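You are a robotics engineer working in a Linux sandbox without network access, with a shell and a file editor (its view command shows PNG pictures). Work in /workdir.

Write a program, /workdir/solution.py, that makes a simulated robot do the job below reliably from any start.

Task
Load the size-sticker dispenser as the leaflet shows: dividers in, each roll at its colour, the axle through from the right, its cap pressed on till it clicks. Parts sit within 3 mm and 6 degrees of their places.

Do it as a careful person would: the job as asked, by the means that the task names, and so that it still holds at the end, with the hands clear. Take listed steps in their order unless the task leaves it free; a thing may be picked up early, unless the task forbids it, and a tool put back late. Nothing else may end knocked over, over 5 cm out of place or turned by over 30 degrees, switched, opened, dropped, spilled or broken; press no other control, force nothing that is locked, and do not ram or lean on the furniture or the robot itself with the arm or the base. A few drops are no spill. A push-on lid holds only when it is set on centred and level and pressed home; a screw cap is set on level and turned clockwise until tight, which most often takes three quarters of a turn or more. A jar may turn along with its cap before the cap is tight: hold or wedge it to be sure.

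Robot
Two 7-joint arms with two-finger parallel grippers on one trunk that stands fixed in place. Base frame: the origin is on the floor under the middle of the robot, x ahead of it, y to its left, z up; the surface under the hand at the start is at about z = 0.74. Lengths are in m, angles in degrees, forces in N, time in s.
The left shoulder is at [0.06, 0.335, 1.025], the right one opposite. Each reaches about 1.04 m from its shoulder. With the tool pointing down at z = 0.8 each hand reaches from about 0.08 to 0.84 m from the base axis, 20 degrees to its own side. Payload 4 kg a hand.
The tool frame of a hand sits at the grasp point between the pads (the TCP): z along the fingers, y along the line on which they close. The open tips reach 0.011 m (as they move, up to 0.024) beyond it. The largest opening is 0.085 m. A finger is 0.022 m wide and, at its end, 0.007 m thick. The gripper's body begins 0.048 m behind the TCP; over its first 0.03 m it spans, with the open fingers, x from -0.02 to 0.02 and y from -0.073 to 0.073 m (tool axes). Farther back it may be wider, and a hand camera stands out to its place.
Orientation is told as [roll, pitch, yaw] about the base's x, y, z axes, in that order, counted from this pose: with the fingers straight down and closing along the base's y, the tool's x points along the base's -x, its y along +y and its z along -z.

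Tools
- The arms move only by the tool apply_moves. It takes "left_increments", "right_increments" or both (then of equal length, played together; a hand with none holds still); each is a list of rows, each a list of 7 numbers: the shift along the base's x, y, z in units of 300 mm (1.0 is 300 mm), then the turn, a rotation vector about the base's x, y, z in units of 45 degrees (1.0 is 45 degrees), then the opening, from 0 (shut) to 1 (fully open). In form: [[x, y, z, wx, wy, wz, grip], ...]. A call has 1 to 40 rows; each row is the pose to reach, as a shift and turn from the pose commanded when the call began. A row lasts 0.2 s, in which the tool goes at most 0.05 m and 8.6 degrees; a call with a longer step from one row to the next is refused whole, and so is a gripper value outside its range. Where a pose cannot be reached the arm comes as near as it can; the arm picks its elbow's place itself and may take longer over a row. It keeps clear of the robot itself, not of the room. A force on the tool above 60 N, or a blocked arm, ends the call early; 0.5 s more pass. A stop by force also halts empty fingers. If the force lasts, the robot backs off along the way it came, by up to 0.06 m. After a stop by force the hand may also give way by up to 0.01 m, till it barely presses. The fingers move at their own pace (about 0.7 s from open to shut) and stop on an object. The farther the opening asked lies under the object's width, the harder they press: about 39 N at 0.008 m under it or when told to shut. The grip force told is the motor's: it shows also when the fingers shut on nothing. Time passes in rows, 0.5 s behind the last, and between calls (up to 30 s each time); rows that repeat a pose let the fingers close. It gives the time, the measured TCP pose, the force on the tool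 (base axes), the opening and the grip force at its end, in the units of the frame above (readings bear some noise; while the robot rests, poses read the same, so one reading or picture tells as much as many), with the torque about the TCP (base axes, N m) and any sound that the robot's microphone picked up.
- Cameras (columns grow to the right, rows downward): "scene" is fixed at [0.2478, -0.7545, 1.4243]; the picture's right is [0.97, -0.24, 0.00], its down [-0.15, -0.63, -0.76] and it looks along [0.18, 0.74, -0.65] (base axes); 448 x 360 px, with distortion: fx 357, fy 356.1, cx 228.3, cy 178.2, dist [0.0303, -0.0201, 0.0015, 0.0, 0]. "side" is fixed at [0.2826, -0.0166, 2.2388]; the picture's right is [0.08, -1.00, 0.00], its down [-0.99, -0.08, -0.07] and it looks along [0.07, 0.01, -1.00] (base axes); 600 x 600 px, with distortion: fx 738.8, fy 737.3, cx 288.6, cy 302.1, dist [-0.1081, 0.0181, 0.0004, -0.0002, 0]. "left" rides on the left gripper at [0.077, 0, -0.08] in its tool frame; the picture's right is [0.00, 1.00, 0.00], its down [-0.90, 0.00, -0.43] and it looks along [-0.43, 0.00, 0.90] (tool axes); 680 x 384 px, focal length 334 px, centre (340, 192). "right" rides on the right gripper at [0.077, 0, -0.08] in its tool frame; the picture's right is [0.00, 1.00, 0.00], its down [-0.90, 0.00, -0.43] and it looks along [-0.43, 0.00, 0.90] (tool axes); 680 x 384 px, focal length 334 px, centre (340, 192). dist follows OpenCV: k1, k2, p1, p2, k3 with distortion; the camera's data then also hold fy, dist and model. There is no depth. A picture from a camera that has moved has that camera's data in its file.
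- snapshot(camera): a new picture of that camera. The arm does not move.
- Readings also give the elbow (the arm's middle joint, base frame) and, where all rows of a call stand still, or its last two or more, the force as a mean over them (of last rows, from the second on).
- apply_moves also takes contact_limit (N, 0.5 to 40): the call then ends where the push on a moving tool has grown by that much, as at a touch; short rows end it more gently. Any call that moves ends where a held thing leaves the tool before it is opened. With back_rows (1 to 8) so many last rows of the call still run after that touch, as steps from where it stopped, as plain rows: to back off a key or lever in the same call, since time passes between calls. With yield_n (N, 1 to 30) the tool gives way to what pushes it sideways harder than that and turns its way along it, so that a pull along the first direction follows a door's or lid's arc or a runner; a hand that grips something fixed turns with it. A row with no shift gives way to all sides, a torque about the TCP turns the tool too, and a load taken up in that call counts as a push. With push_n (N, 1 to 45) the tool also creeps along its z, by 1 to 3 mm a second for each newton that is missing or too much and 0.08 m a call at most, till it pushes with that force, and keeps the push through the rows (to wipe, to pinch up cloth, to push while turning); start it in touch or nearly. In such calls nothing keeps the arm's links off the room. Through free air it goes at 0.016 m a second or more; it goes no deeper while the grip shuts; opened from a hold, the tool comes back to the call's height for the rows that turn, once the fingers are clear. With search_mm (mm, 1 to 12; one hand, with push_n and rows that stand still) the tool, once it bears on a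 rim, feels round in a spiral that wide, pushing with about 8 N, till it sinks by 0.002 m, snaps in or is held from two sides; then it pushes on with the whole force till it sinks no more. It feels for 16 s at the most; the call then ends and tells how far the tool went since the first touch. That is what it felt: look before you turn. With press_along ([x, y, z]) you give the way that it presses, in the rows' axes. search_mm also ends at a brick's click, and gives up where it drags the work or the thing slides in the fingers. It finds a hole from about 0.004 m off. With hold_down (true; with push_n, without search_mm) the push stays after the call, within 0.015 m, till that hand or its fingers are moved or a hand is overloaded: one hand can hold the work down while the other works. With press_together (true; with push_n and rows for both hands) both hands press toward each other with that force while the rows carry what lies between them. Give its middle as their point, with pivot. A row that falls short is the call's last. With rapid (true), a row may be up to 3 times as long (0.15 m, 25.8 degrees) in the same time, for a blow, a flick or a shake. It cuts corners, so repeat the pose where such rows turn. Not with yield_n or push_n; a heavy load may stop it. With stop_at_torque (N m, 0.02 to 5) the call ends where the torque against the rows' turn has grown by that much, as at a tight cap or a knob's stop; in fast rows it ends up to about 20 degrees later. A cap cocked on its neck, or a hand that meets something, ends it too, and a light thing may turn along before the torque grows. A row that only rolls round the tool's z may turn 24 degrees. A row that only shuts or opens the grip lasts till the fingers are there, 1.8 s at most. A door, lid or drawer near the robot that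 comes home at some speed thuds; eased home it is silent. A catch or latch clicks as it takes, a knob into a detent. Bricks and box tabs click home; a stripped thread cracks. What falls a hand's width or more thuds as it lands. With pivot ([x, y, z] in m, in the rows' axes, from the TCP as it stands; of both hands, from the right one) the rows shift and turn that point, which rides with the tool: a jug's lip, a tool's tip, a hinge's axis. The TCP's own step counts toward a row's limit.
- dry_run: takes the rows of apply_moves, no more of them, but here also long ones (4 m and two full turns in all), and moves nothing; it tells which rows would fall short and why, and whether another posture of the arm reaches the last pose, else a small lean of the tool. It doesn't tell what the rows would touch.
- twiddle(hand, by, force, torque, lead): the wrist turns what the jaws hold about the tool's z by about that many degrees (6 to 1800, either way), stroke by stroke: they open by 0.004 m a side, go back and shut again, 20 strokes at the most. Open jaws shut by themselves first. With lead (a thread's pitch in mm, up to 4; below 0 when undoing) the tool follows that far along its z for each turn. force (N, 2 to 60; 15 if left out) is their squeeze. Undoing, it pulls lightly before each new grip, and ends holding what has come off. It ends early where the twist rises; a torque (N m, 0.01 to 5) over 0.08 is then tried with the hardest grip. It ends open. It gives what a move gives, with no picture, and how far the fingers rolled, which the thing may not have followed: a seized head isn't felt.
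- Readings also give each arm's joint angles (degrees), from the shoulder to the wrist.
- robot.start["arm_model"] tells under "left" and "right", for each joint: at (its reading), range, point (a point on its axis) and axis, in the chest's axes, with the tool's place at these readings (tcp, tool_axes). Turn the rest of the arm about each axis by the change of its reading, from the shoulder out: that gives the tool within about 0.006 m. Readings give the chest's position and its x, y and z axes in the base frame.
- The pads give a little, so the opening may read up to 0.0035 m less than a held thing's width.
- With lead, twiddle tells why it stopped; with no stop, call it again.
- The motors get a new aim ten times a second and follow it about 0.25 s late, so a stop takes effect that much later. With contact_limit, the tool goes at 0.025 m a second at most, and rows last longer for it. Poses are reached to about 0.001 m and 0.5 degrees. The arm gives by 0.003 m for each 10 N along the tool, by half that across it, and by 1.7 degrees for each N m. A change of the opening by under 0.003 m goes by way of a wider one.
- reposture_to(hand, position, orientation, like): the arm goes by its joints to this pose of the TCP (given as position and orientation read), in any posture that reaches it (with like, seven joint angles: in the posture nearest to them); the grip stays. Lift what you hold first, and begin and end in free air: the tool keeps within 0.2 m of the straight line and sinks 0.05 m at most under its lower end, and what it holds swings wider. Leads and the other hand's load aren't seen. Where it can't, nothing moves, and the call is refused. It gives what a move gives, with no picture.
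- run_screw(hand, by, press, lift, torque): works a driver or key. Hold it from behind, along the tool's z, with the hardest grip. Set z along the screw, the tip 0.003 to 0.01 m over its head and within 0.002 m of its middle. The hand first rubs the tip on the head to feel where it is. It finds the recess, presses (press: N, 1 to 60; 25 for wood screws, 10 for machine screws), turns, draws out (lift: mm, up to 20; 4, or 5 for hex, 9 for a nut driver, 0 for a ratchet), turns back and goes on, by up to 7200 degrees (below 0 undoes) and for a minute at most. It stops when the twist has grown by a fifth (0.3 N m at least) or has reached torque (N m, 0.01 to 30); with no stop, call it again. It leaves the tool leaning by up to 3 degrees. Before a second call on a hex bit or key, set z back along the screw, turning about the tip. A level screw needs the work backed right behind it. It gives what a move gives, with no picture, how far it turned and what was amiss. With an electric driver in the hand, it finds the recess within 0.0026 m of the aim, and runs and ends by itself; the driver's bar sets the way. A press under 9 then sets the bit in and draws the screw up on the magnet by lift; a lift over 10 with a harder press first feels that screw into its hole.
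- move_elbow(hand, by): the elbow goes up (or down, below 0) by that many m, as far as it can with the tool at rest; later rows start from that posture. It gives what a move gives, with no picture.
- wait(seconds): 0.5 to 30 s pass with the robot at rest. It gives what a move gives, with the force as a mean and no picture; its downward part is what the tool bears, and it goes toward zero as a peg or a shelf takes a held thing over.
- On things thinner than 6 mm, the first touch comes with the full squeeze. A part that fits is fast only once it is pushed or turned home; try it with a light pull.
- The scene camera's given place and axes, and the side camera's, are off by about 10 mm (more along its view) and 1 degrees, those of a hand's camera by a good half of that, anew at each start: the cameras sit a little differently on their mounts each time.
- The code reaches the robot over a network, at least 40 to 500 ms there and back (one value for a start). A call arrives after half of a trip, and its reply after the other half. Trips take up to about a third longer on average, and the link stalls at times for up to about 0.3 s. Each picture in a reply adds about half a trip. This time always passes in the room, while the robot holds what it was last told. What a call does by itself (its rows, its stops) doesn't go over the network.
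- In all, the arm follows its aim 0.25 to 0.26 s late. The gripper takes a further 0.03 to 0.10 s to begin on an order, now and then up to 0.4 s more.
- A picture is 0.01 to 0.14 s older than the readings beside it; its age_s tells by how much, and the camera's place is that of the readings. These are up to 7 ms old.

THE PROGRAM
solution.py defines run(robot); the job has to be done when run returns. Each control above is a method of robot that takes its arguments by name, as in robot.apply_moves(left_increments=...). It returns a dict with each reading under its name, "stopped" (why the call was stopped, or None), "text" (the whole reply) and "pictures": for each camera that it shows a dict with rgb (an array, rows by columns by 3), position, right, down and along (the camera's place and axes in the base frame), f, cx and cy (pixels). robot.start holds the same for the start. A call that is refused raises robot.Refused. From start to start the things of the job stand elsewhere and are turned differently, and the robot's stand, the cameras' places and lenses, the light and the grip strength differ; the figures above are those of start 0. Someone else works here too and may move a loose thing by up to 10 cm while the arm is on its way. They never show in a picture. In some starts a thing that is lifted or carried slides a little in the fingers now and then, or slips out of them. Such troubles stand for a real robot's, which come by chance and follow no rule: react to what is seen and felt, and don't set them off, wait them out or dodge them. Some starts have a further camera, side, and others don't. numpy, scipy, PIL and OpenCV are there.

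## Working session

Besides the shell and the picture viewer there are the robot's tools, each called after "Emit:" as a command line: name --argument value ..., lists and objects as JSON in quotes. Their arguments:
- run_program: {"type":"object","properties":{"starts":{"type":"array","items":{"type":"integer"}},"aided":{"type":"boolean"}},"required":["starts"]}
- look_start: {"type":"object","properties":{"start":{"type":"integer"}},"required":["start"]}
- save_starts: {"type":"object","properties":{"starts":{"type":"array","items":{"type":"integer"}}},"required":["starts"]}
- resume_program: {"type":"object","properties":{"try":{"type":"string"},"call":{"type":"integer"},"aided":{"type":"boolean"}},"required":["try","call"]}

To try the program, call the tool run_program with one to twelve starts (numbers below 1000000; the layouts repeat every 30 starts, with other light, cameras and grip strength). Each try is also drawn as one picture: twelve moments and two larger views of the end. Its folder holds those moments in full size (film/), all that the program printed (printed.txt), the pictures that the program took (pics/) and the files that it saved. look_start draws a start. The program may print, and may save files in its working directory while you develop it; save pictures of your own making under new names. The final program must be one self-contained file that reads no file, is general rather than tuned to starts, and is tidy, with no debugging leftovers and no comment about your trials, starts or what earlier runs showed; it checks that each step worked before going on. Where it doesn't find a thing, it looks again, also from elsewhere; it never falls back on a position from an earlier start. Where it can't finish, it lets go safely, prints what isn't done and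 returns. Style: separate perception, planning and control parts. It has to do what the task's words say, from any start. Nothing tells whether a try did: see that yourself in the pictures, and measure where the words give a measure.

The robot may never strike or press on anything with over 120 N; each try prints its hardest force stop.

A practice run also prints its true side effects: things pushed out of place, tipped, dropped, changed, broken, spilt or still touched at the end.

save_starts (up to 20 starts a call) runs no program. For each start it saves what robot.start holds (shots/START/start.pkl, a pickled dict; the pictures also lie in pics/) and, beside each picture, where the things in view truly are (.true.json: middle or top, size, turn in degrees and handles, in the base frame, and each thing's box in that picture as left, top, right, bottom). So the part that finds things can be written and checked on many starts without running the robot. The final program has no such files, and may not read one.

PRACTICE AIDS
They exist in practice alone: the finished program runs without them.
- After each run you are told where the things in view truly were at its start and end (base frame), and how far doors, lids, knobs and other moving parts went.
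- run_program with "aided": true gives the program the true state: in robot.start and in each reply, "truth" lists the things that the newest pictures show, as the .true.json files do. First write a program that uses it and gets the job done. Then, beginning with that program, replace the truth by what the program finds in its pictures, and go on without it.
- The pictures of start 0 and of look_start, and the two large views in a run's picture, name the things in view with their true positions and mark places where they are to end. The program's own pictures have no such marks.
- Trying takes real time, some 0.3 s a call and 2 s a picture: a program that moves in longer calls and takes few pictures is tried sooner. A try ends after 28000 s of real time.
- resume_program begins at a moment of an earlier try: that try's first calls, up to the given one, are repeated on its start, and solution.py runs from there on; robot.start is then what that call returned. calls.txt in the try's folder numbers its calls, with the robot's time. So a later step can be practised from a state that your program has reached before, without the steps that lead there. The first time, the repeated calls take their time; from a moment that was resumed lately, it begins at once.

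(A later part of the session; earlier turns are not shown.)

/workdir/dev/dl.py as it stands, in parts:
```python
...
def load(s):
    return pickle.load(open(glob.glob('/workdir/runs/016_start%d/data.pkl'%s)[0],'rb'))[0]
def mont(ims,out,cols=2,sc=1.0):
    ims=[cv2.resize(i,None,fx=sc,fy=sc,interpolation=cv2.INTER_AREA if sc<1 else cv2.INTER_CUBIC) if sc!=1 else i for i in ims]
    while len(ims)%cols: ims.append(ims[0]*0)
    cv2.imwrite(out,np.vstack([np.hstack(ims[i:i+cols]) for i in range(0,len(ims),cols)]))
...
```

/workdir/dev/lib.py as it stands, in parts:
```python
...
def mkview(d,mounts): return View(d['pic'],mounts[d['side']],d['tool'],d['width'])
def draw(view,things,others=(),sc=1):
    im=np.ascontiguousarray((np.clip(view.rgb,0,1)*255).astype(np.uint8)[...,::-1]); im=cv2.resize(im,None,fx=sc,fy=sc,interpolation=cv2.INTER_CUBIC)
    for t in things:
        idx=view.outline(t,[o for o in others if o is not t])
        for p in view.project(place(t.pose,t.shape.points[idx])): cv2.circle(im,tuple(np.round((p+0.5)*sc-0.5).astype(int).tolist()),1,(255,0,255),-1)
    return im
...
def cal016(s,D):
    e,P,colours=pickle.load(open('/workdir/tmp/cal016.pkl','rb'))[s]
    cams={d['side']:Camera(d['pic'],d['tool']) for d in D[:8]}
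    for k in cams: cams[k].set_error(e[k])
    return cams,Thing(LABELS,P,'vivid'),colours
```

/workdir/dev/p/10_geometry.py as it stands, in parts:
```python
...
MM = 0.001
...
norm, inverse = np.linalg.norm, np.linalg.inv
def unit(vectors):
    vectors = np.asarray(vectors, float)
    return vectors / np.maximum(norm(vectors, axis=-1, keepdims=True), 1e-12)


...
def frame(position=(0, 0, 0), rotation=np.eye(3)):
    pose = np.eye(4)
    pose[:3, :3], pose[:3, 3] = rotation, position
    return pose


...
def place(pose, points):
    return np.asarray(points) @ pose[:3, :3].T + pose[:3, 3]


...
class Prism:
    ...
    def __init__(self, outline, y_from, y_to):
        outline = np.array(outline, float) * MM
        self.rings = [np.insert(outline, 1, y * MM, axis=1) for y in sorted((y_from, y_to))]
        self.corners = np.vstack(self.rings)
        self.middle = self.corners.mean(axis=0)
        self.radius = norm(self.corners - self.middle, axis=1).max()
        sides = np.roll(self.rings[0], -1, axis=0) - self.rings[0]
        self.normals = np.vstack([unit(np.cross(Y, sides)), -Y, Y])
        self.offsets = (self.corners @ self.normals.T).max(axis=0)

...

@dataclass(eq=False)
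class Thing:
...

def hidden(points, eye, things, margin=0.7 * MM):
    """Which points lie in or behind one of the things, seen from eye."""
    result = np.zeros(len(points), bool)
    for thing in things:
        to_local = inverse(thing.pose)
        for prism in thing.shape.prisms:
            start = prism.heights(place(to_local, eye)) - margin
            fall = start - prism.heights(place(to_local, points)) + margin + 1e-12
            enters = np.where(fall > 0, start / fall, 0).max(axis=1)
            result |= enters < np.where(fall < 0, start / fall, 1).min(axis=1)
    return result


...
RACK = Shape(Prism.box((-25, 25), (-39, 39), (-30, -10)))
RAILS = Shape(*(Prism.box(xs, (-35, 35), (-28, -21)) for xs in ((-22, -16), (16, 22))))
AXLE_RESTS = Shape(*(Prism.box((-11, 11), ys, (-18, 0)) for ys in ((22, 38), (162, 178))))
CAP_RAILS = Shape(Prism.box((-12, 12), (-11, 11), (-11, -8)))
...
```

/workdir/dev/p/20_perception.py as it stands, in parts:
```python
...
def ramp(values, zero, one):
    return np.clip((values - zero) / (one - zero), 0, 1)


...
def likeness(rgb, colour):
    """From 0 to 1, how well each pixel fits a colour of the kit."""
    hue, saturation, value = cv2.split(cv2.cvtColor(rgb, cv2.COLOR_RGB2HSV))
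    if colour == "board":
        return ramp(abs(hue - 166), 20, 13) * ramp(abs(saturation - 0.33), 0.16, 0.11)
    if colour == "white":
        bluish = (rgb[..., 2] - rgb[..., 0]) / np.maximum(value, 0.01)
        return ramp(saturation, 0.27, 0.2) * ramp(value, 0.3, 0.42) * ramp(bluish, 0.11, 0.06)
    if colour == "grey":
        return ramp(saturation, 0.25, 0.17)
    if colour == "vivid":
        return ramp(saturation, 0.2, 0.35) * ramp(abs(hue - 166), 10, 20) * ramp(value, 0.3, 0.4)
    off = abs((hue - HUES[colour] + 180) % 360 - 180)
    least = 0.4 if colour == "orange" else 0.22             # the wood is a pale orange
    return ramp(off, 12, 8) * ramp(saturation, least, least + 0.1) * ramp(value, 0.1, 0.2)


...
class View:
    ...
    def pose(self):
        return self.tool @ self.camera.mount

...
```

```bash
cd /workdir && cat dev/p/30_planning.py dev/p/40_control.py; cat dev/lib.py dev/dl.py dev/t_d.py
```

```text
# ----------------------------------------------------------------------------------------
# Planning
# ----------------------------------------------------------------------------------------

def wrist_offset(side, tool):
    """From the shoulder to the wrist."""
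    return tool[:3, 3] - WRIST_LENGTH * tool[:3, 2] - SHOULDERS[side]


def neutral_yaw(side, tool):
    """The tool's yaw at which the last joint is in the middle of its range."""
    x, y, _ = wrist_offset(side, tool)
    return 180 + np.degrees(np.arctan2(y, x))


def look_pose(target, eye, yaw):
    """Tool pose that puts the hand's camera at eye, with target clear of the fingers."""
    axes = attitude(yaw)
    axes = turn(shortest_turn(axes @ (-0.32, 0, 0.95), target - eye)) @ axes
    return frame(eye - axes @ CAMERA_PLACE, axes)


class Terrain:
    """Height of everything that stands on the table, on a grid."""

    CELL = 1.5 * MM
    CORNER = np.array([0.0, -1.1])
    SIZE = (700, 1400)

    def __init__(self, floor, things):
        self.heights = np.full(self.SIZE, floor, np.float32)
        for shape, pose in things:
            for prism in shape.prisms:
                self.add(prism, pose)

    def cells(self, points):
        index = np.round((points[..., :2] - self.CORNER) / self.CELL).astype(int)
        return np.clip(index, 0, np.array(self.SIZE) - 1)

    def add(self, prism, pose):
        cells = self.cells(place(pose, prism.corners))
        window = tuple(slice(a, b + 1) for a, b in zip(cells.min(axis=0), cells.max(axis=0)))
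        spots = np.moveaxis(np.mgrid[window], 0, -1) * self.CELL + self.CORNER
        normals = prism.normals @ pose[:3, :3].T
        rise = np.where(abs(normals[:, 2]) < 1e-6, 1e-6, normals[:, 2])
        levels = (prism.offsets + normals @ pose[:3, 3] - spots @ normals[:, :2].T) / rise
        top, bottom = levels[..., rise > 0].min(axis=-1), levels[..., rise < 0].max(axis=-1)
        self.heights[window] = np.maximum(self.heights[window], np.where(top >= bottom, top, 0))

    def widened(self, margin):
        size = 2 * int(round(margin / self.CELL)) + 1
        wider = Terrain(0, [])
        kernel = cv2.getStructuringElement(cv2.MORPH_ELLIPSE, (size, size))
        wider.heights = cv2.dilate(self.heights, kernel)
        return wider

    def clearance(self, points):
        """Least height of the points over the terrain; below 0 where they would touch it."""
        cells = self.cells(points)
        return float((points[:, 2] - self.heights[cells[:, 0], cells[:, 1]]).min())


def route(terrain, points, start, end, clearance):
    """Tool poses from over start to over end, no higher than the points need to pass."""
    (yaw, lean), (end_yaw, end_lean) = (yaw_and_lean(pose[:3, :3]) for pose in (start, end))
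    end_yaw += 360 * np.round((yaw - end_yaw) / 360)
    turned = abs(end_yaw - yaw) + np.linalg.norm(end_lean - lean)
    count = int(max(distance(start, end) / (10 * MM), turned / 4)) + 2
    terrain = terrain.widened(10 * MM)
    poses, heights = [], []
    for share in np.linspace(0, 1, count):
        pose = frame(start[:3, 3] + share * (end[:3, 3] - start[:3, 3]),
                     attitude(yaw + share * (end_yaw - yaw), lean + share * (end_lean - lean)))
        poses.append(pose)
        heights.append(pose[2, 3] + clearance - terrain.clearance(place(pose, points)))
    heights[0], heights[-1] = max(heights[0], start[2, 3]), max(heights[-1], end[2, 3])
    heights = np.minimum(np.maximum.accumulate(heights), np.maximum.accumulate(heights[::-1])[::-1])
    corners = [(0, heights[0])]
    for i in range(1, count):
        if heights[i] > corners[-1][1] + MM:
            corners += [(i - 1, corners[-1][1]), (i - 1, min(heights[i] + 15 * MM, heights.max()))]
    corners.append((count - 1, corners[-1][1]))
    return [shifted(poses[i], (height - poses[i][2, 3]) * Z) for i, height in corners]


# ----------------------------------------------------------------------------------------
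# Control
# ----------------------------------------------------------------------------------------

TRAVEL, CARRY, NEAR, CREEP = 45 * MM, 22 * MM, 5 * MM, 0.8 * MM         # length of a row


class Setback(Exception):
    """A step did not go as planned; the job looks again and may try once more."""


class Dropped(Setback):
    """The held part has left the fingers."""


class Robot:
    """The robot's controls, its two hands and its newest readings."""

    def __init__(self, controls):
        self.controls = controls
        self.readings = controls.start
        self.sounds = []
        self.left, self.right = Hand(self, "left"), Hand(self, "right")
        self.hands = (self.right, self.left)

    def play(self, rows, **options):
        """Plays rows of tool poses, given for each hand that is to move."""
        for hand, poses in rows.items():
            options[hand.side + "_increments"] = hand.increments(poses)
        self.readings = self.controls.apply_moves(**options)
        self.sounds += re.findall(r"\w+", str(self.readings.get("heard", "")))
        for hand, poses in rows.items():
            hand.aim = poses[-1]
        return self.readings["stopped"]


class Hand:
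    """One arm with its gripper.

    Rows count from the pose last commanded, which the robot does not tell, so the hand
    keeps its own estimate of it (aim) and refines that with each reading in free air.
    """

    def __init__(self, robot, side):
        self.robot, self.side = robot, side
        self.aim = self.pose
        self.opening = FULL_OPENING
        self.held_width = None
        self.doubt = 1.0            # variance of the aim's position, mm^2
        self.scatter = 0.5          # variance of the tool about its aim, mm^2

    def reading(self, name):
        return np.array(self.robot.readings[f"{self.side}_{name}"])

    @property
    def pose(self):
        turned = Rotation.from_euler("xyz", self.reading("orientation"), degrees=True)
        return frame(self.reading("position"), turned.as_matrix() @ TOOL_DOWN)

    def interpolate(self, stops, turn_step=8.0):
        """Rows from the aim through stops, each a pose and the row length on the way to it."""
        position = self.aim[:3, 3]
        yaw, lean = yaw_and_lean(self.aim[:3, :3])
        roll = self.reading("joint angles")[6] * (1 if self.side == "right" else -1)
        yaw += 360 * np.round((neutral_yaw(self.side, self.aim) + roll - yaw) / 360)
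        rows = []
        for pose, step in stops:
            new_yaw, new_lean = yaw_and_lean(pose[:3, :3])
            new_yaw += 360 * np.round((neutral_yaw(self.side, pose) - new_yaw) / 360)
            turned = abs(new_yaw - yaw) + np.linalg.norm(new_lean - lean)
            count = int(max(np.linalg.norm(pose[:3, 3] - position) / step, turned / turn_step)) + 1
            for share in np.arange(1, count + 1) / count:
                axes = attitude(yaw + share * (new_yaw - yaw), lean + share * (new_lean - lean))
                rows.append(frame(position + share * (pose[:3, 3] - position), axes))
            position, yaw, lean = pose[:3, 3], new_yaw, new_lean
        return rows

    def increments(self, poses):
        """Rows as the robot takes them; a turn may grow beyond half a revolution."""
        rows, last = [], np.zeros(3)
        for pose in poses:
            vector = turn_vector(pose[:3, :3] @ self.aim[:3, :3].T)
            last = min(vector, vector - 360 * unit(vector), key=lambda v: np.linalg.norm(v - last))
            shift = (pose[:3, 3] - self.aim[:3, 3]) / 0.3
            rows.append([float(v) for v in (*shift, *last / 45, self.opening / FULL_OPENING)])
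        return rows

    def can_reach(self, poses):
        rows = self.interpolate([(pose, 0.3) for pose in poses], turn_step=40)
        try:
            reply = self.robot.controls.dry_run(**{self.side + "_increments": self.increments(rows)})
        except self.robot.controls.Refused:
            return False
        return "fall short" not in reply["text"]

    def move(self, *stops, touch=None):
        """Goes through the stops. With touch (N) it ends at a contact and then returns True."""
        rows = self.interpolate(stops)
        options = {"contact_limit": touch} if touch else {}
        while rows:
            start = self.aim
            batch = list(itertools.takewhile(
                lambda row: np.linalg.norm(turn_vector(row[:3, :3] @ start[:3, :3].T)) < 165,
                rows[:40]))
            rows = rows[len(batch):]
            stopped = self.robot.play({self: batch}, **options)
            self.update_aim([start] + batch, stopped, free=not touch)
            self.check_hold(stopped)
            if stopped and touch:
                return True
            if stopped:
                raise Setback(f"the {self.side} arm was stopped: {stopped}")
        return False

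    def update_aim(self, path, stopped, free):
        measured = self.pose
        if stopped and "row's line" in stopped:
            row = min(int(re.search(r"row (\d+)", stopped).group(1)), len(path) - 1)
            start = path[row - 1][:3, 3]
            way = unit(path[row][:3, 3] - start)
            self.aim = frame(start + way * (way @ (measured[:3, 3] - start)), path[row][:3, :3])
            self.doubt += 0.1
        elif stopped or not self.is_at(self.aim):
            self.aim, self.doubt = measured, 1.0
        else:
            steps = [distance(a, b) / MM for a, b in zip(path, path[1:])]
            for step in steps:
                if step > 0.1:
                    self.scatter = 0.55 * self.scatter + 0.45 * min(1.2, 0.04 + 0.04 * step)
            if free and sum(steps) > 2:
                self.doubt += 0.0005 * sum(steps)
                gain = self.doubt / (self.doubt + self.scatter + 0.03)
                position = (1 - gain) * self.aim[:3, 3] + gain * measured[:3, 3]
                self.aim, self.doubt = frame(position, measured[:3, :3]), self.doubt * (1 - gain)

    def is_at(self, pose):
        turned = np.linalg.norm(turn_vector(self.pose[:3, :3] @ pose[:3, :3].T))
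        return distance(self.pose, pose) < 5 * MM and turned < 1.5

    def check_hold(self, stopped=None):
        if self.held_width is None:
            return
        if "left the tool" in (stopped or "") or self.reading("grip_width") < 0.6 * self.held_width:
            self.held_width = None
            self.set_opening(30 * MM)
            raise Dropped("the part left the fingers")

    def set_opening(self, opening):
        self.opening, self.held_width = min(opening, FULL_OPENING), None
        self.robot.play({self: [self.aim]})

    def grip(self, width):
        """Shuts the fingers and tells whether they hold something of that width."""
        self.set_opening(0.0)
        if abs(self.reading("grip_width") - width) > 1.5 * MM + 0.03 * width:
            return False
        self.held_width = width
        return True


import sys,glob,time,pickle
for f in sorted(glob.glob('/workdir/dev/p/[0-2]*.py')): exec(compile(open(f).read(),f,'exec'))
from dl import load,mont,bgr
np.set_printoptions(precision=2,suppress=True,linewidth=200)
cv2.setNumThreads(1)
def mkview(d,mounts): return View(d['pic'],mounts[d['side']],d['tool'],d['width'])
def draw(view,things,others=(),sc=1):
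    im=np.ascontiguousarray((np.clip(view.rgb,0,1)*255).astype(np.uint8)[...,::-1]); im=cv2.resize(im,None,fx=sc,fy=sc,interpolation=cv2.INTER_CUBIC)
    for t in things:
        idx=view.outline(t,[o for o in others if o is not t])
        for p in view.project(place(t.pose,t.shape.points[idx])): cv2.circle(im,tuple(np.round((p+0.5)*sc-0.5).astype(int).tolist()),1,(255,0,255),-1)
    return im
def calib(D,verbose=True):
    mounts={d['side']:Camera(d['pic'],d['tool']) for d in D[:8]}
    f=find_labels(mkview(D[0],mounts),0.757); colours=[f[1][b][0] for b in range(6)]
    vs=[mkview(d,mounts) for i,d in enumerate(D) if d['tag']=='cal' or i in(0,14,15,16)]; t=time.time()
    L=calibrate(f[0],vs,colours,list(mounts.values()))
    if verbose: print('first',(f[0][:3,3]-D[0]['B'])*1000,colours[:2],'cal',(L.pose[:3,3]-D[0]['B'])*1000,turn_vector(L.pose[:3,:3]),[m.error*([1000]*3+[1]*3) for m in mounts.values()],'sup',np.array([support(L,[v],[]) for v in vs]),'%.1fs'%(time.time()-t))
    return mounts,L,colours

def cal016(s,D):
    e,P,colours=pickle.load(open('/workdir/tmp/cal016.pkl','rb'))[s]
    cams={d['side']:Camera(d['pic'],d['tool']) for d in D[:8]}
    for k in cams: cams[k].set_error(e[k])
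    return cams,Thing(LABELS,P,'vivid'),colours
import pickle,cv2,numpy as np,sys,glob
def load(s):
    return pickle.load(open(glob.glob('/workdir/runs/016_start%d/data.pkl'%s)[0],'rb'))[0]
def mont(ims,out,cols=2,sc=1.0):
    ims=[cv2.resize(i,None,fx=sc,fy=sc,interpolation=cv2.INTER_AREA if sc<1 else cv2.INTER_CUBIC) if sc!=1 else i for i in ims]
    while len(ims)%cols: ims.append(ims[0]*0)
    cv2.imwrite(out,np.vstack([np.hstack(ims[i:i+cols]) for i in range(0,len(ims),cols)]))
def bgr(d,txt=True):
    im=np.ascontiguousarray(d['pic']['rgb'][...,::-1])
    if txt: cv2.putText(im,d['tag']+' '+d['side'],(5,20),0,0.6,(0,255,255),1)
    return im
from lib import *
ims=[]
for s in map(int,sys.argv[2:]):
    D=load(s); cams,L,colours=cal016(s,D); B=D[0]['B']; floor=L.pose[2,3]-AXLE_HEIGHT; disp=Thing(DISPENSER,L.pose)
    tags=list(dict.fromkeys(d['tag'] for d in D if d['tag'].startswith(sys.argv[1])))
    for tag in tags:
        ds=[d for d in D if d['tag']==tag]; vs=[mkview(d,cams) for d in ds]; n=tag.split()[1]
        part=Thing(DIVIDER,None,'white') if n.startswith('div') else Thing(CAP,None,'red') if n=='cap' else Thing(AXLE,None,'grey') if n=='axle' else Thing(ROLL,None,n)
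        tn='divider' if n.startswith('div') else 'end cap' if n=='cap' else 'axle' if n=='axle' else n+' st'
        tr=[t for d in ds for t in d['truth'] if tn in t['name']]
        if not tr: continue
        aim=vs[1].on_level(np.array([[340,152.]]),floor+0.02)[0]
        t0=min(tr,key=lambda t:norm(t['centre']-aim))
        known={tuple(t['centre']):Thing(DIVIDER,frame(np.array(t['centre'])-0.009*Z)) for d in ds for t in d['truth'] if t['name']=='divider' and t['tilt']<2 and abs(abs(t['yaw'])-90)<2 and t['centre']!=t0['centre']}
        known=list(known.values()); t=time.time()
        S=Search(part,vs,floor,known); out=[]
        for nm,c in (('up',S.resting(False)),('flat',S.resting(True) if n!='axle' else []),('any',S.tumbled())):
            if not c: continue
            f=[refine(x,vs,known+[disp]) for x in c]; su=[support(x,vs,known+[disp]) for x in f]; b=f[int(np.argmax(su))]
            cen=place(b.pose,(b.shape.corners.max(0)+b.shape.corners.min(0))/2)
            out.append((max(su),nm,b,'%s %.2f e%s tilt %.1f'%(nm,max(su),((cen-t0['centre'])*1000).round(1),angle(b.pose[:3,2] if n.startswith('div') else b.pose[:3,1],Z))))
        print(s,tag,'true tilt',t0['tilt'],'|',' | '.join(o[3] for o in out),'%.1fs'%(time.time()-t),flush=True)
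        b=max(out,key=lambda o:o[0])[2]; im=draw(vs[0],[b],known+[disp])[:300,170:510].copy(); cv2.putText(im,'%d %s'%(s,n),(5,15),0,0.5,(0,255,255),1); ims.append(im)
mont(ims,'../tmp/d%s.png'%sys.argv[2],5,1)
```

```bash
cd /workdir && cat dev/aided3.py dev/ctl.py; echo ------; cat dev/collect.py; echo -----; cat dev/t.py dev/t2.py; ls runs
```

```text
class Spy:
    def __init__(s,r): s.r=r; s.start=r.start; s.log=[]; s.tag=''; s.T=r.start['truth']
    def __getattr__(s,n):
        f=getattr(s.r,n)
        def g(**kw):
            o=f(**kw); s.T=o.get('truth') or s.T
            s.log.append((s.tag,n,{k:v for k,v in o.items() if k!='pictures'})); return o
        return g
def run(robot):
    robot=Spy(robot)
    try: job(robot)
    finally: save('log',robot.log)
def job(robot):
    R=Arm(robot,'right'); L=Arm(robot,'left')
    park={'left':[0.33,0.47,1.05],'right':[0.33,-0.55,1.05]}
    Y180=att(180)
    def where(name,p=None):
        c=[np.array(t['centre']) for t in robot.T if name in t['name']]
        if not c: return p
        return c[0] if p is None else min(c,key=lambda x:np.linalg.norm(x-p))
    B=where('orange sticker')-[0.1,0.2,0.028]
    D=B+[0.05,0,0]
    L.go([(park['left'],Y180)]); R.go([(None,Y180)])
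    cur=[R]
    def reach(a,p): return np.hypot(p[0]-0.06,p[1]-(0.335 if a is L else -0.335))
    def use(ps):
        a=min((R,L),key=lambda a:max(reach(a,p) for p in ps)-(0.05 if a is cur[0] else 0))
        if a is not cur[0]:
            cur[0].go([(cur[0].p*[1,1,0]+[0,0,0.98],),(park[cur[0].side],)]); cur[0]=a
        return a
    def seat(a,goal,Y,entry,tol):
        U=np.array([0,0,1.])
        for t,dy in enumerate([0,0.0006,-0.0006]):
            g=goal+[0,dy,0]
            a.go([(g+U*(entry+0.006),Y),(g+U*(entry+0.002),Y,None,0.0007)])
            a.go([(g+U*(entry-0.003),Y,None,0.0008),(g+U*-0.002,None,None,0.005)],contact_limit=3,free=False)
            e=a.meas()[0]-goal; print('  height',e*1000)
            if e[2]<tol: return True
        return False
    def held(a): return a.last[a.side+'_grip_width']>0.002
    for k in range(5):
        robot.tag='div%d'%k
        src=B+[-0.06,0.2+0.04*k,0]; dst=D+[0,-0.064+0.032*k,0.008]
        a=use([src,dst]); print(robot.tag,a.side)
        a.go([(src+[0,0,0.17],Y180,0.25)]); c=where('divider',src+[0,0,0.039])
        if np.linalg.norm(c-src-[0,0,0.039])>0.003: print('MOVED',c-src); a.shot('moved%d'%k); continue
        a.go([(src+[0,0,0.084],),(src+[0,0,0.078],None,None,0.002)]); a.go([(None,None,0)],free=False); off=a.meas()[0]-src; off[1]=0
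        a.go([(src+[0,0,0.175],)])
        if held(a): a.go([(dst+off+[0,0,0.089],),(dst+off+[0,0,0.04],)])
        if not held(a): print('LOST'); a.shot('lost%d'%k); continue
        if not seat(a,dst+off,Y180,0.021,0.003): print('NOT SEATED'); a.shot('ns%d'%k)
        a.go([(None,None,0.2),(dst+[0,0,0.17],)],v=0.04)
    for k,col in enumerate(['red','yellow','green','blue','purple','orange']):
        robot.tag=col
        src=s0=B+[0.1,dict(red=.27,yellow=-.34,green=-.2,blue=.34,purple=-.27,orange=.2)[col],0.028]; dst=D+[0,0.08-0.032*k,0.038]
        a=use([src,dst]); Y=att(270 if a is R else 90); print(robot.tag,a.side)
        a.go([(a.p*[1,1,0]+[0,0,0.93],),(src+[0,0,0.1],Y,0.9)]); src=where(col+' sticker',src)
        if np.linalg.norm(src-s0)>0.003: print('MOVED',src-s0); a.shot('moved'+col); a.go([(src+[0,0,0.1],)])
        a.go([(src+[0,0,0.017],),(src+[0,0,0.011],None,None,0.002)])
        a.go([(None,None,0.0)],free=False); off=a.meas()[0]-src; off[0]=0
        a.go([(src+[0,0,0.125],)])
        if held(a): a.go([(dst+off+[0,0,0.105],),(dst+off+[0,0,0.088],)])
        if not held(a): print('LOST'); a.shot('lost'+col); continue
        if not seat(a,dst+off,Y,0.076,0.004): print('NOT SEATED'); a.shot('ns'+col)
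        a.go([(None,None,0.76),(dst+[0,0,0.13],)],v=0.04)
    use([[0.06,-0.5]]); robot.tag='axle'
    Y=att(270); H=D+[0,-0.098,0.038]
    src=B+[-0.0605,-0.255-0.105,0.018]
    R.go([(R.p*[1,1,0]+[0,0,0.93],),(src+[0,0,0.15],Y,0.6)]); print(where('axle',src)-src)
    R.go([(src+[0,-0.002,0.017],),(src+[0,-0.002,0.011],None,None,0.0015)]); R.go([(None,None,0.0)],free=False); off=R.meas()[0]-src; off[0]=0
    R.go([(src+off+[0,0,0.03],)],v=0.015); off=off+[0,-0.22,0]; P=H+off+[0,0,0.0005]
    if held(R): R.go([(P+[0,-0.02,0.04],),(P+[0,-0.012,0],),(P+[0,-0.003,0],Y,None,0.001)],v=0.03)
    if held(R):
        o=R.go([(P+[0,0.008,0],Y,None,0.001),(P+[0,0.188,0],Y,None,0.005),(P+[0,0.2,0],Y,None,0.001),(P+[0,0.215,0],Y,None,0.002)],contact_limit=4,free=False); print('axle in',R.meas()[0]-P)
    else: print('LOST'); R.shot('lostaxle')
    robot.tag='cap'
    C=C0=B+[-0.0995,0.06,0.011]
    L.go([(B+[-0.1,0.2,0.2],att(270),0.55),(C+[0,0.003,0.1],)]); C=where('end cap',C)
    if np.linalg.norm(C-C0)>0.003: print('MOVED',C-C0); L.shot('movedcap'); L.go([(C+[0,0.003,0.1],)])
    L.go([(C+[0,0.003,0.023],),(C+[0,0.003,0.017],None,None,0.0015)]); L.go([(None,None,0)],free=False)
    off=L.meas()[0]-C; off[0]=0
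    E=D+[0,0.112+0.01,0.038]+off
    L.go([(C+off+[0,0,0.1],),(C+off+[0,0.1,0.1],),(E+[0,0.02,0.08],),(E+[0,0.01,0.0],),(E+[0,0.003,0],Y,None,0.001)])
    if not held(L): print('LOST'); L.shot('lostcap'); return
    L.go([(E+[0,-0.016,0],Y,None,0.001)],contact_limit=4,free=False); print('cap on',L.meas()[0]-E)
    for i in range(7):
        rows=lambda d:[[0,d/0.3*min(1,(i+1)/2),0,0,0,0,0] for i in range(3)]
        o=robot.apply_moves(left_increments=rows(-0.002),right_increments=rows(0.002)); print(o['left_ft_force'],o['right_ft_force'],o.get('heard'))
        if o.get('heard'): break
    i+=1; o=robot.apply_moves(left_increments=rows(0.002*i-0.002),right_increments=rows(-0.002*i+0.002)); print(o['left_ft_force'],o['right_ft_force'],o.get('heard'))
    rows=[[0,0,0,0,0,0,0.5]]+[[0,0,0.1*(i+1),0,0,0,0.5] for i in range(3)]
    o=robot.apply_moves(left_increments=rows,right_increments=rows); print(o.get('heard'))
import numpy as np, pickle, cv2, time
from scipy.spatial.transform import Rotation as Rot
np.set_printoptions(precision=4,suppress=True,linewidth=200)
R0=np.diag([-1.,1.,-1.])
def rpy(r=0,p=0,y=0):
    return Rot.from_euler('xyz',[r,p,y],degrees=True).as_matrix()@R0
def rv(v): return Rot.from_rotvec(np.radians(v)).as_matrix()
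def rvec(R): return np.degrees(Rot.from_matrix(R).as_rotvec())
def att(yaw,tilt=(0,0,0)): return rv(tilt)@rpy(0,0,yaw)
def yaw_of(R):
    z=R[:,2]; ax=np.cross([0,0,-1],z); n=np.linalg.norm(ax)
    tilt=ax/n*np.degrees(np.arctan2(n,-z[2])) if n>1e-9 else np.zeros(3)
    y=rv(-tilt)@R[:,1]
    return np.degrees(np.arctan2(-y[0],y[1])),tilt
class Arm:
    def __init__(s,robot,side):
        s.r=robot; s.side=side; s.last=robot.start; s.p,s.R=s.meas(); s.g=min(1,robot.start[side+'_grip_width']/0.085); s.var=1.0
        if s.last[side+'_gripper_force']>5: s.g=0
        s.log=[]; s.jit=0.5
    def meas(s,o=None):
        o=o or s.last
        return np.array(o[s.side+'_position']),rpy(*o[s.side+'_orientation'])
    def wound(s,R):
        y,t=yaw_of(R); j=s.last[s.side+'_joint angles'][6]
        g=180+(j if s.side=='right' else -j)
        return y+360*np.round((g-y)/360),t
    def rows(s,way,v=0.045,w=8.0):
        rows=[];p,g=s.p,s.g; y,t=s.wound(s.R)
        for wp in way:
            p1=np.array(wp[0],float) if wp[0] is not None else p
            if len(wp)>1 and wp[1] is not None:
                y1,t1=yaw_of(wp[1]); y1%=360
            else: y1,t1=y,t
            g1=wp[2] if len(wp)>2 and wp[2] is not None else g
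            vv=wp[3] if len(wp)>3 else v
            dt=np.linalg.norm(t1-t)
            ww=22 if dt<0.5 and np.linalg.norm(t)<0.5 and np.linalg.norm(p1-p)<1e-4 else w
            n=max(1,int(np.ceil(max(np.linalg.norm(p1-p)/vv,(abs(y1-y)+dt)/ww))))
            for i in range(1,n+1):
                f=i/n; rows.append((p+(p1-p)*f,att(y+(y1-y)*f,t+(t1-t)*f),g1))
            p,y,t,g=p1,y1,t1,g1
        return rows
    def enc(s,rows):
        return [list(map(float,[*((p-s.p)/0.3),*(rvec(R@s.R.T)/45),g])) for p,R,g in rows]
    def go(s,way,v=0.045,w=8.0,hold=0,free=True,**kw):
        rows=s.rows(way,v,w); rows+= [rows[-1]]*hold
        while rows:
            n=40
            for i,r in enumerate(rows[:40]):
                if np.linalg.norm(rvec(r[1]@s.R.T))>165: n=i;break
            ch,rows=rows[:n],rows[n:]
            p0=s.p
            o=s.r.apply_moves(**{s.side+'_increments':s.enc(ch)},**kw)
            s.last=o; s.p,s.R,s.g=ch[-1]
            pm,Rm=s.meas()
            ex=[l for l in o['text'].split('\n') if not l.startswith(('left','right','chest','time','stopped in row'))]
            if ex: print('   EXTRA',ex)
            e=s.err()
            if o['stopped'] or 'push_n' in kw or 'yield_n' in kw:
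                print('   STOP',(o['stopped'] or '')[:18],(o['stopped'] or '')[30:70] if 'as was asked' not in (o['stopped'] or '') else '')
                d=s.p-p0
                if 'contact_limit' in kw and np.linalg.norm(d)>1e-4:
                    import re
                    m=re.search(r'row (\d+)',o['stopped']); i=min(int(m.group(1)),len(ch))-1
                    a=ch[i-1][0] if i else p0; d=ch[i][0]-a; d=d/max(np.linalg.norm(d),1e-9)
                    s.p=a+d*((pm-a)@d); s.R=ch[i][1]; s.g=ch[i][2]; s.var+=0.1
                else: s.p=pm; s.R=Rm; s.var=1
                break
            if np.linalg.norm(e[0])>5 or np.linalg.norm(e[1])>1.5: print('   SHORT',e); s.p,s.R=pm,Rm; s.var=1
            else:
                s.log.append((o['time_s'],np.linalg.norm(s.p-p0),*e[0]))
                pts=np.array([p0]+[c[0] for c in ch]); st=np.linalg.norm(np.diff(pts,axis=0),axis=1)*1000
                for x in st:
                    if x>0.1: s.jit=0.55*s.jit+0.45*min(1.2,0.04+0.04*x)
                if free and st.sum()>2:
                    s.var+=0.0005*st.sum()
                    k=s.var/(s.var+s.jit+0.03); s.p=s.p+k*(pm-s.p); s.var*=1-k
                if free: s.R=Rm
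        return o
    def err(s):
        p,R=s.meas()
        return np.round((p-s.p)*1000,1),np.round(rvec(R@s.R.T),2)
    def st(s,tag=''):
        o=s.last;k=s.side+'_'
        print(tag,s.side[0],o['time_s'],o[k+'position'],o[k+'orientation'],'F',o[k+'ft_force'],'T',o[k+'torque'],'w',o[k+'grip_width'],o[k+'gripper_force'])
    def wait(s,t=0.5):
        s.last=s.r.wait(seconds=t); return s.last
    def shot(s,name):
        o=dict(s.last); o2=s.r.snapshot(camera=s.side); o['pictures']=o2['pictures']; o['truth']=o2.get('truth'); save(name,o); return o
CAM_T=np.array([0.077,0,-0.08])
def look_pose(target,R,dist):
    along=R@np.array([-0.43,0,0.903])
    return np.array(target)-dist*along-R@CAM_T
def save(name,o):
    pickle.dump(o,open(name+'.pkl','wb'))
def truth(o,name):
    return [t for t in o['truth'] if name in t['name']]
def tshow(o,name):
    print('   T',[(t['name'][:3],t['centre'],t['yaw'],t['tilt']) for t in truth(o,name)])
def tnear(o,name,p):
    t=min(truth(o,name),key=lambda t:np.linalg.norm(np.array(t['centre'])-p)); return np.array(t['centre']),t['yaw'],t['tilt']
------
import pickle
np.set_printoptions(precision=4,suppress=True,linewidth=200)
def run(controls):
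    rb=Robot(controls); R,L=rb.right,rb.left; data=[]; log=[]
    try: job(controls,rb,R,L,data,log)
    finally: pickle.dump((data,log),open('data.pkl','wb'))
def job(controls,rb,R,L,data,log):
    T=lambda: rb.readings['truth']
    def where(name,p=None):
        c=[t for t in T() if name in t['name']]
        if not c: return p
        return np.array(min(c,key=lambda t:0 if p is None else np.linalg.norm(np.array(t['centre'])-p))['centre'])
    B=where('orange sticker')-[0.1,0.2,0.028]; K=frame(B+[0.05,0,0.038])
    rng=np.random.default_rng(int(abs(R.aim[0,3])*1e6))
    park={'left':frame([0.33,0.47,1.05],attitude(180)),'right':frame([0.33,-0.55,1.05],attitude(180))}
    def shot(a,tag):
        o=controls.snapshot(camera=a.side); data.append(dict(tag=tag,side=a.side,pic=o['pictures'][a.side],truth=o.get('truth'),tool=a.pose,width=float(a.reading('grip_width')),B=B))
    def look(a,tag,target,off,yaw=180):
        P=look_pose(target,target+np.array(off),yaw); a.move((P,TRAVEL),(P,TRAVEL)); shot(a,tag)
        if not a.is_at(P): print('short',tag,off,a.pose[:3,3]-P[:3,3])
    def rise(a):
        if a.aim[2,3]<B[2]+0.13: a.move((shifted(a.aim,(B[2]+0.14-a.aim[2,3])*Z),TRAVEL))
    cur=[R]
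    def reach(a,p): return np.hypot(*(p-SHOULDERS[a.side])[:2])
    def use(ps,force=None):
        a=force or min((R,L),key=lambda a:max(reach(a,p) for p in ps)-(0.05 if a is cur[0] else 0))
        rise(cur[0])
        if a is not cur[0]:
            cur[0].move((shifted(cur[0].aim,0.06*Z),TRAVEL),(park[cur[0].side],TRAVEL)); cur[0]=a
        a.opening=FULL_OPENING
        return a
    L.move((park['left'],TRAVEL))
    look(R,'first',np.array([0.43,-0.15,0.75]),[0.03,0,0.38])
    LB=B+[-0.005,0,0.008]
    for a in (R,L):
        use([],a); s=1 if a is L else -1
        for off,yaw in [((0,0,0.22),180),((-0.08,0,0.2),180),((0,0.11*s,0.19),180),((-0.02,-0.08*s,0.22),180),((0,0.08,0.21),270),((0,-0.08,0.21),90)]:
            look(a,'cal',LB,off,yaw)
    for y in (0.32,0.17,0,-0.17,-0.32):
        p=B+[0.0,y,0]; a=use([p]); look(a,'survey',p,[0.0,0,0.34])
    parts={}
    for k in range(5): parts['div%d'%k]=(DIVIDER,frame(B+[-0.06,0.2+0.04*k,0.03]))
    for c,y in dict(red=.27,yellow=-.34,green=-.2,blue=.34,purple=-.27,orange=.2).items(): parts[c]=(ROLL,frame(B+[0.1,y,0.028]))
    parts['axle']=(AXLE,frame(B+[-0.06,-0.35,0.018])); parts['cap']=(CAP,frame(B+[-0.1,0.06,0.011]))
    fixed=[(DISPENSER,K)]+[(RACK_SLOT,parts['div%d'%k][1]) for k in range(5)]+[(AXLE_RESTS,parts['axle'][1])]
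    def inspect(a,tag,p):
        for off in [(0.03,0.06,0.21),(-0.06,0,0.21),(0.03,-0.06,0.21)]: look(a,tag,p,off)
    def do(name,tn,goal,yaw,centre,depth,width,opening,entry,drop):
        shape,P=parts[name]; a=use([P[:3,3],goal[:3,3]]) if name not in('axle','cap') else use([],R if name=='axle' else L)
        c=place(P,centre); inspect(a,'pre '+name,P[:3,3])
        t=where(tn,P[:3,3]+([0,0.095,0] if name=='axle' else [0,0,0.009] if tn=='divider' else 0))
        if np.linalg.norm(t-P[:3,3]-([0,0.095,0] if name=='axle' else [0,0,0.009] if tn=='divider' else 0))>0.003: print('MOVED',name,t-P[:3,3]); return
        if yaw is None: yaw=270 if a is R else 90
        G=frame(c+(finger_reach(width)-depth)*Z,attitude(yaw)); a.opening=opening
        a.move((shifted(G,(B[2]+0.14-G[2,3])*Z),TRAVEL),(shifted(G,0.006*Z),TRAVEL),(G,2*MM))
        if not a.grip(width): print('NO GRIP',name,a.reading('grip_width')); a.set_opening(opening); return
        if name in('axle','cap'): shot(a,'grip '+name)
        inhand=np.linalg.inv(G)@P; E=goal@np.linalg.inv(inhand); del parts[name]
        pts=np.vstack([hand_points(width),place(inhand,shape.points)])
        hover=shifted(E,(entry+0.012)*Z) if entry else E
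        way=route(Terrain(B[2],fixed+list(parts.values())),pts,G,hover,0.012)+[hover]
        t0=rb.readings['time_s']
        try:
            if drop:
                rows=a.interpolate([(w,CARRY) for w in way]); n=int(rng.integers(1,len(rows))); inc=a.increments(rows[:n+3][:40])
                for r in inc[min(n,37):]: r[6]=min(1,(width+0.02)/0.085)
                rb.readings=controls.apply_moves(**{a.side+'_increments':inc}); a.aim=a.pose; a.held_width=None; a.opening=min(0.085,width+0.02)
                raise Dropped('on purpose row %d of %d'%(n,len(rows)))
            a.move(*[(w,CARRY) for w in way])
            shot(a,'held '+name)
            if entry:
                lo=0.0085 if shape is ROLL else -0.002
                for dy in (0,0.0006,-0.0006):
                    e=shifted(E,dy*Y); a.move((shifted(e,(entry+0.008)*Z),CREEP))
                    a.move((shifted(e,(entry-0.003)*Z),CREEP),(shifted(e,lo*Z),NEAR),touch=3)
                    h=a.pose[2,3]-E[2,3]; print(name,a.side,'height',round(h*1000,1))
                    if h<0.017: break
                    a.move((hover,NEAR))
                a.set_opening(width+0.01); parts[name]=(shape,goal); rise(a); a.opening=FULL_OPENING
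                look(a,'post '+name,goal[:3,3],(-0.03,0,0.22))
            return a,E
        except Dropped as e:
            at=a.pose[:3,3]; rise(a); a.opening=FULL_OPENING
            rb.readings=controls.wait(seconds=1)
            c=[t for t in T() if tn in t['name']]
            if tn=='divider': c=[t for t in c if not any(np.linalg.norm(np.array(t['centre'])-q[1][:3,3]-[0,0,0.009])<0.004 for q in parts.values())]
            print('DROP',name,e,'at',at-B,'->',[(np.array(t['centre'])-B,t['tilt'],t['yaw']) for t in c])
            if c and c[0]['centre'][2]>0.7:
                p=np.array(c[0]['centre']); a=use([p]); inspect(a,'drop '+name,p); print('   later',where(tn,p)-p)
    dd=set(rng.choice(5,2,replace=False)); dr=set(rng.choice(6,3,replace=False))
    for k in range(5): do('div%d'%k,'divider',K@frame([0,SLOTS[k],0]),180,[0,0,0.048],0.032,0.004,0.022,0.021,k in dd and k>0)
    for k,c in enumerate(['red','yellow','green','blue','purple','orange']): do(c,c+' st',K@frame([0,BAYS[k],0]),None,[0,0,0],0.018,0.056,0.077,0.076,k in dr)
    r=do('axle','axle',K@frame([0,-HALF_SPAN-AXLE_LENGTH-0.008,0]),270,[0,-0.012,0],0.014,0.0218,0.05,0,rng.random()<0.5)
    if r:
        a,E=r; print(a.move((shifted(E,0.016*Y),1*MM),(shifted(E,0.196*Y),NEAR),(shifted(E,0.222*Y),1.5*MM),touch=4),a.pose[:3,3]-E[:3,3]); a.set_opening(0.04)
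    r=do('cap','end cap',K@frame([0,0.13,0]),270,[0,0.003,0],0.007,0.0218,0.046,0,rng.random()<0.6)
    if r: r[0].set_opening(0.04)
    for y in (0.2,0.05,-0.1,-0.25):
        p=B+[0.0,y,0]; a=use([p]); look(a,'final',p,[0.0,0,0.34])
-----
from lib import *
ims=[]
for s,tag in ((115,'drop div2'),(72,'drop green')):
    D=load(s); cams,L,colours=cal016(s,D); B=D[0]['B']
    ds=[d for d in D if d['tag']==tag]; vs=[mkview(d,cams) for d in ds]
    print([t for t in ds[0]['truth'] if t['name']=='divider'],B)
    ims+=[draw(v,[])[:300,120:560] for v in vs]
    ims+=[cv2.cvtColor((v.likeness('white')*255).astype(np.uint8),cv2.COLOR_GRAY2BGR)[:300,120:560] for v in vs]
mont(ims,'../tmp/a.png',3,1.2)
def run(controls):
    np.set_printoptions(precision=4,suppress=True,linewidth=200)
    rb=Robot(controls); L,R=rb.left,rb.right
    B=np.array([0.49,-0.11,0.749])
    for k in range(14):
        P=frame(B+[(-.06,.2,.14),(.05,0,.14)][k%2],attitude(180))
        a0=R.aim; rows=R.interpolate([(P,TRAVEL)]); rb.play({R:rows})
        print(k,len(rows),rb.readings['time_s'],(R.pose[:3,3]-P[:3,3])*1000,turn_vector(R.pose[:3,:3]@P[:3,:3].T),rb.readings['stopped'],'reach' in rb.readings['text'])
        if k%3==0: rb.play({R:[P]}); print('     ',(R.pose[:3,3]-P[:3,3])*1000)
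003_start5
004_start5
005_start5
006_start5
007_start5
008_start7
009_start5
010_start5
011_start5
012_start5
013_start5
014_start10
014_start31
014_start36
014_start42
014_start44
014_start60
015_start5
016_start104
016_start115
016_start202
016_start309
016_start61
016_start66
016_start72
016_start90
017_start66
018_start12
018_start6
019_start6
```

View /workdir/start0/pics/000_scene.png

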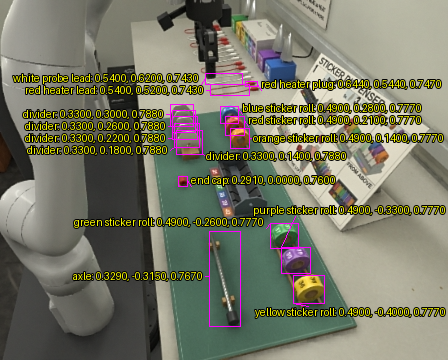

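View /workdir/start0/pics/000_right.png

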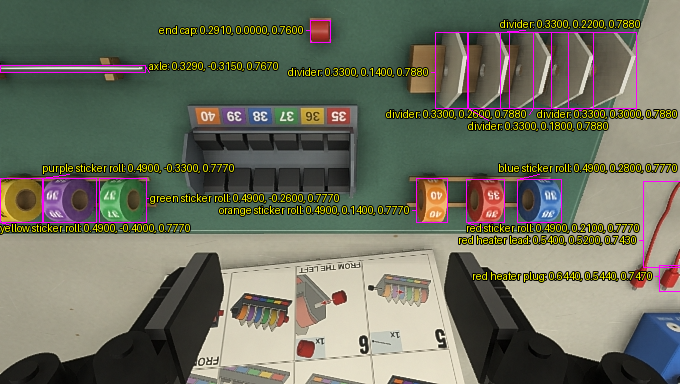

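```bash
cd /workdir/dev && python3 - <<'EOF'
import re
p='p/10_geometry.py'; s=open(p).read()
s=s.replace('''        self.middle = self.corners.mean(axis=0)
        self.radius = norm(self.corners - self.middle, axis=1).max()
        sides = np.roll(self.rings[0], -1, axis=0) - self.rings[0]
''','''        self.middle = self.corners.mean(axis=0)
        sides = np.roll(self.rings[0], -1, axis=0) - self.rings[0]
        self.directions = np.vstack([unit(sides), Y])
''')
a=s.index('@dataclass(eq=False)'); b=s.index('def hidden(')
s=s[:a]+'''@dataclass(frozen=True, eq=False)
class Thing:
    shape: Shape
    pose: np.ndarray
    colour: str = None

    def at(self, pose):
        return Thing(self.shape, pose, self.colour)

    @property
    def centre(self):
        return place(self.pose, self.shape.corners.mean(axis=0))

    @functools.cached_property
    def corners(self):
        return [place(self.pose, prism.corners) for prism in self.shape.prisms]

    @functools.cached_property
    def bounds(self):
        """The lowest and the highest coordinates of each prism."""
        return np.array([(corners.min(axis=0), corners.max(axis=0)) for corners in self.corners])

    @property
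    def bottom(self):
        return self.bounds[:, 0, 2].min()


def carried(things, pose):
    """Things that are given in the frame of the pose."""
    return [thing.at(pose @ thing.pose) for thing in things]


def gap(some, others, enough=30 * MM):
    """The least gap between two groups of things, up to enough; below 0 where they overlap."""
    least = enough
    for a, b in itertools.product(some, others):
        apart = np.maximum(a.bounds[:, None, 0] - b.bounds[:, 1], b.bounds[:, 0] - a.bounds[:, None, 1])
        for i, j in np.argwhere(apart.max(axis=2) < least):
            first, second = a.shape.prisms[i], b.shape.prisms[j]
            to_a, to_b = a.pose[:3, :3].T, b.pose[:3, :3].T
            across = np.cross((first.directions @ to_a)[:, None], second.directions @ to_b)
            axes = np.vstack([first.normals @ to_a, second.normals @ to_b,
                              unit(across[norm(across, axis=2) > 0.01])])
            p, q = a.corners[i] @ axes.T, b.corners[j] @ axes.T
            least = min(least, max((p.min(axis=0) - q.max(axis=0)).max(),
                                   (q.min(axis=0) - p.max(axis=0)).max()))
    return least


'''+s[b:]
open(p,'w').write(s)
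p='p/20_perception.py'; s=open(p).read()
s=s.replace('''        return ramp(saturation, 0.27, 0.2) * ramp(value, 0.3, 0.42) * ramp(bluish, 0.11, 0.06)
''','''        neutral = np.maximum(ramp(bluish, 0.11, 0.06), ramp(value, 0.7, 0.8))
        return ramp(saturation, 0.27, 0.2) * ramp(value, 0.3, 0.42) * neutral
''')
open(p,'w').write(s)
EOF
cat > t.py <<'EOF'
from lib import *
import pickle,glob
for s in range(0,30,3):
    d=pickle.load(open('/workdir/shots/%d/start.pkl'%s,'rb'))
    print(s,d['left_position'],d['left_orientation'],d['right_position'],d['right_orientation'],d['chest position'])
ims=[]
s=66
D=load(s); cams,L,colours=cal016(s,D); B=D[0]['B']
print([ (i,d['tag']) for i,d in enumerate(D)])
fix=[Thing(RACK,frame(B+[-0.06,0.2+0.04*k,0.03])) for k in range(5)]+[Thing(RAILS,frame(B+[0.1,y,0.028])) for y in (.2,.27,.34,-.2,-.27,-.34)]+[Thing(AXLE_RESTS,frame(B+[-0.06,-0.35,0.018])),Thing(CAP_RAILS,frame(B+[-0.1,0.06,0.011]))]
for d in [d for d in D if d['tag']=='final']:
    v=mkview(d,cams); ims.append(draw(v,fix,sc=1.4))
mont(ims,'../tmp/a.png',2)
EOF
python3 t.py
```

```text
0 [0.5088, 0.5546, 1.0188] [0.1, 0.0, 0.1] [0.3758, 0.0194, 1.0774] [0.0, 0.0, 0.0] [0.0001, 0.0, 1.0249]
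3 [0.4807, 0.2536, 1.0087] [0.0, 0.0, 0.0] [0.521, -0.1549, 1.0209] [0.2, 0.0, 0.1] [0.0001, 0.0001, 1.0248]
6 [0.4836, 0.3968, 1.0789] [0.0, 0.0, 0.0] [0.5267, -0.133, 1.004] [0.1, 0.0, 0.1] [0.0001, 0.0001, 1.0247]
9 [0.5458, 0.3846, 0.9946] [0.0, 0.0, 0.0] [0.533, -0.1061, 1.0167] [0.0, 0.0, 0.0] [-0.0001, -0.0002, 1.0247]
12 [0.4331, 0.1545, 1.091] [0.0, 0.0, 0.0] [0.4935, -0.2281, 0.993] [0.0, -0.1, 0.0] [-0.0001, -0.0, 1.0247]
15 [0.5021, 0.3757, 1.0329] [0.0, 0.0, 0.0] [0.3734, -0.0448, 1.0336] [0.0, 0.0, 0.0] [0.0002, -0.0001, 1.0249]
18 [0.4591, 0.2909, 1.0271] [0.0, 0.0, 0.1] [0.4419, -0.1269, 1.0707] [0.0, 0.0, 0.0] [0.0, -0.0, 1.0248]
21 [0.4649, 0.2819, 1.0306] [0.0, -0.1, 0.0] [0.5141, -0.1757, 1.0466] [0.0, 0.0, 0.0] [0.0001, 0.0, 1.0249]
24 [0.5316, 0.3331, 0.9982] [0.0, -0.1, 0.0] [0.4414, -0.1291, 1.0546] [0.0, 0.0, 0.0] [-0.0001, -0.0002, 1.025]
27 [0.47, 0.2726, 1.0241] [0.0, 0.0, 0.1] [0.4508, -0.09, 1.0459] [0.1, -0.1, 0.1] [-0.0, 0.0, 1.0248]
[(0, 'first'), (1, 'cal'), (2, 'cal'), (3, 'cal'), (4, 'cal'), (5, 'cal'), (6, 'cal'), (7, 'cal'), (8, 'cal'), (9, 'cal'), (10, 'cal'), (11, 'cal'), (12, 'cal'), (13, 'survey'), (14, 'survey'), (15, 'survey'), (16, 'survey'), (17, 'survey'), (18, 'pre div0'), (19, 'pre div0'), (20, 'pre div0'), (21, 'held div0'), (22, 'post div0'), (23, 'pre div1'), (24, 'pre div1'), (25, 'pre div1'), (26, 'held div1'), (27, 'post div1'), (28, 'pre div2'), (29, 'pre div2'), (30, 'pre div2'), (31, 'held div2'), (32, 'post div2'), (33, 'pre div3'), (34, 'pre div3'), (35, 'pre div3'), (36, 'drop div3'), (37, 'drop div3'), (38, 'drop div3'), (39, 'pre div4'), (40, 'pre div4'), (41, 'pre div4'), (42, 'held div4'), (43, 'post div4'), (44, 'pre red'), (45, 'pre red'), (46, 'pre red'), (47, 'held red'), (48, 'post red'), (49, 'pre yellow'),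 (50, 'pre yellow'), (51, 'pre yellow'), (52, 'held yellow'), (53, 'post yellow'), (54, 'pre green'), (55, 'pre green'), (56, 'pre green'), (57, 'drop green'), (58, 'drop green'), (59, 'drop green'), (60, 'pre blue'), (61, 'pre blue'), (62, 'pre blue'), (63, 'pre purple'), (64, 'pre purple'), (65, 'pre purple'), (66, 'drop purple'), (67, 'drop purple'), (68, 'drop purple'), (69, 'pre orange'), (70, 'pre orange'), (71, 'pre orange')]Traceback (most recent call last):
  File "/workdir/dev/t.py", line 13, in <module>
    mont(ims,'../tmp/a.png',2)
    ~~~~^^^^^^^^^^^^^^^^^^^^^^
  File "/workdir/dev/dl.py", line 7, in mont
    cv2.imwrite(out,np.vstack([np.hstack(ims[i:i+cols]) for i in range(0,len(ims),cols)]))
                    ~~~~~~~~~^^^^^^^^^^^^^^^^^^^^^^^^^^^^^^^^^^^^^^^^^^^^^^^^^^^^^^^^^^^^
    return _nx.concatenate(arrs, 0, dtype=dtype, casting=casting)
           ~~~~~~~~~~~~~~~^^^^^^^^^^^^^^^^^^^^^^^^^^^^^^^^^^^^^^^
ValueError: need at least one array to concatenate
```

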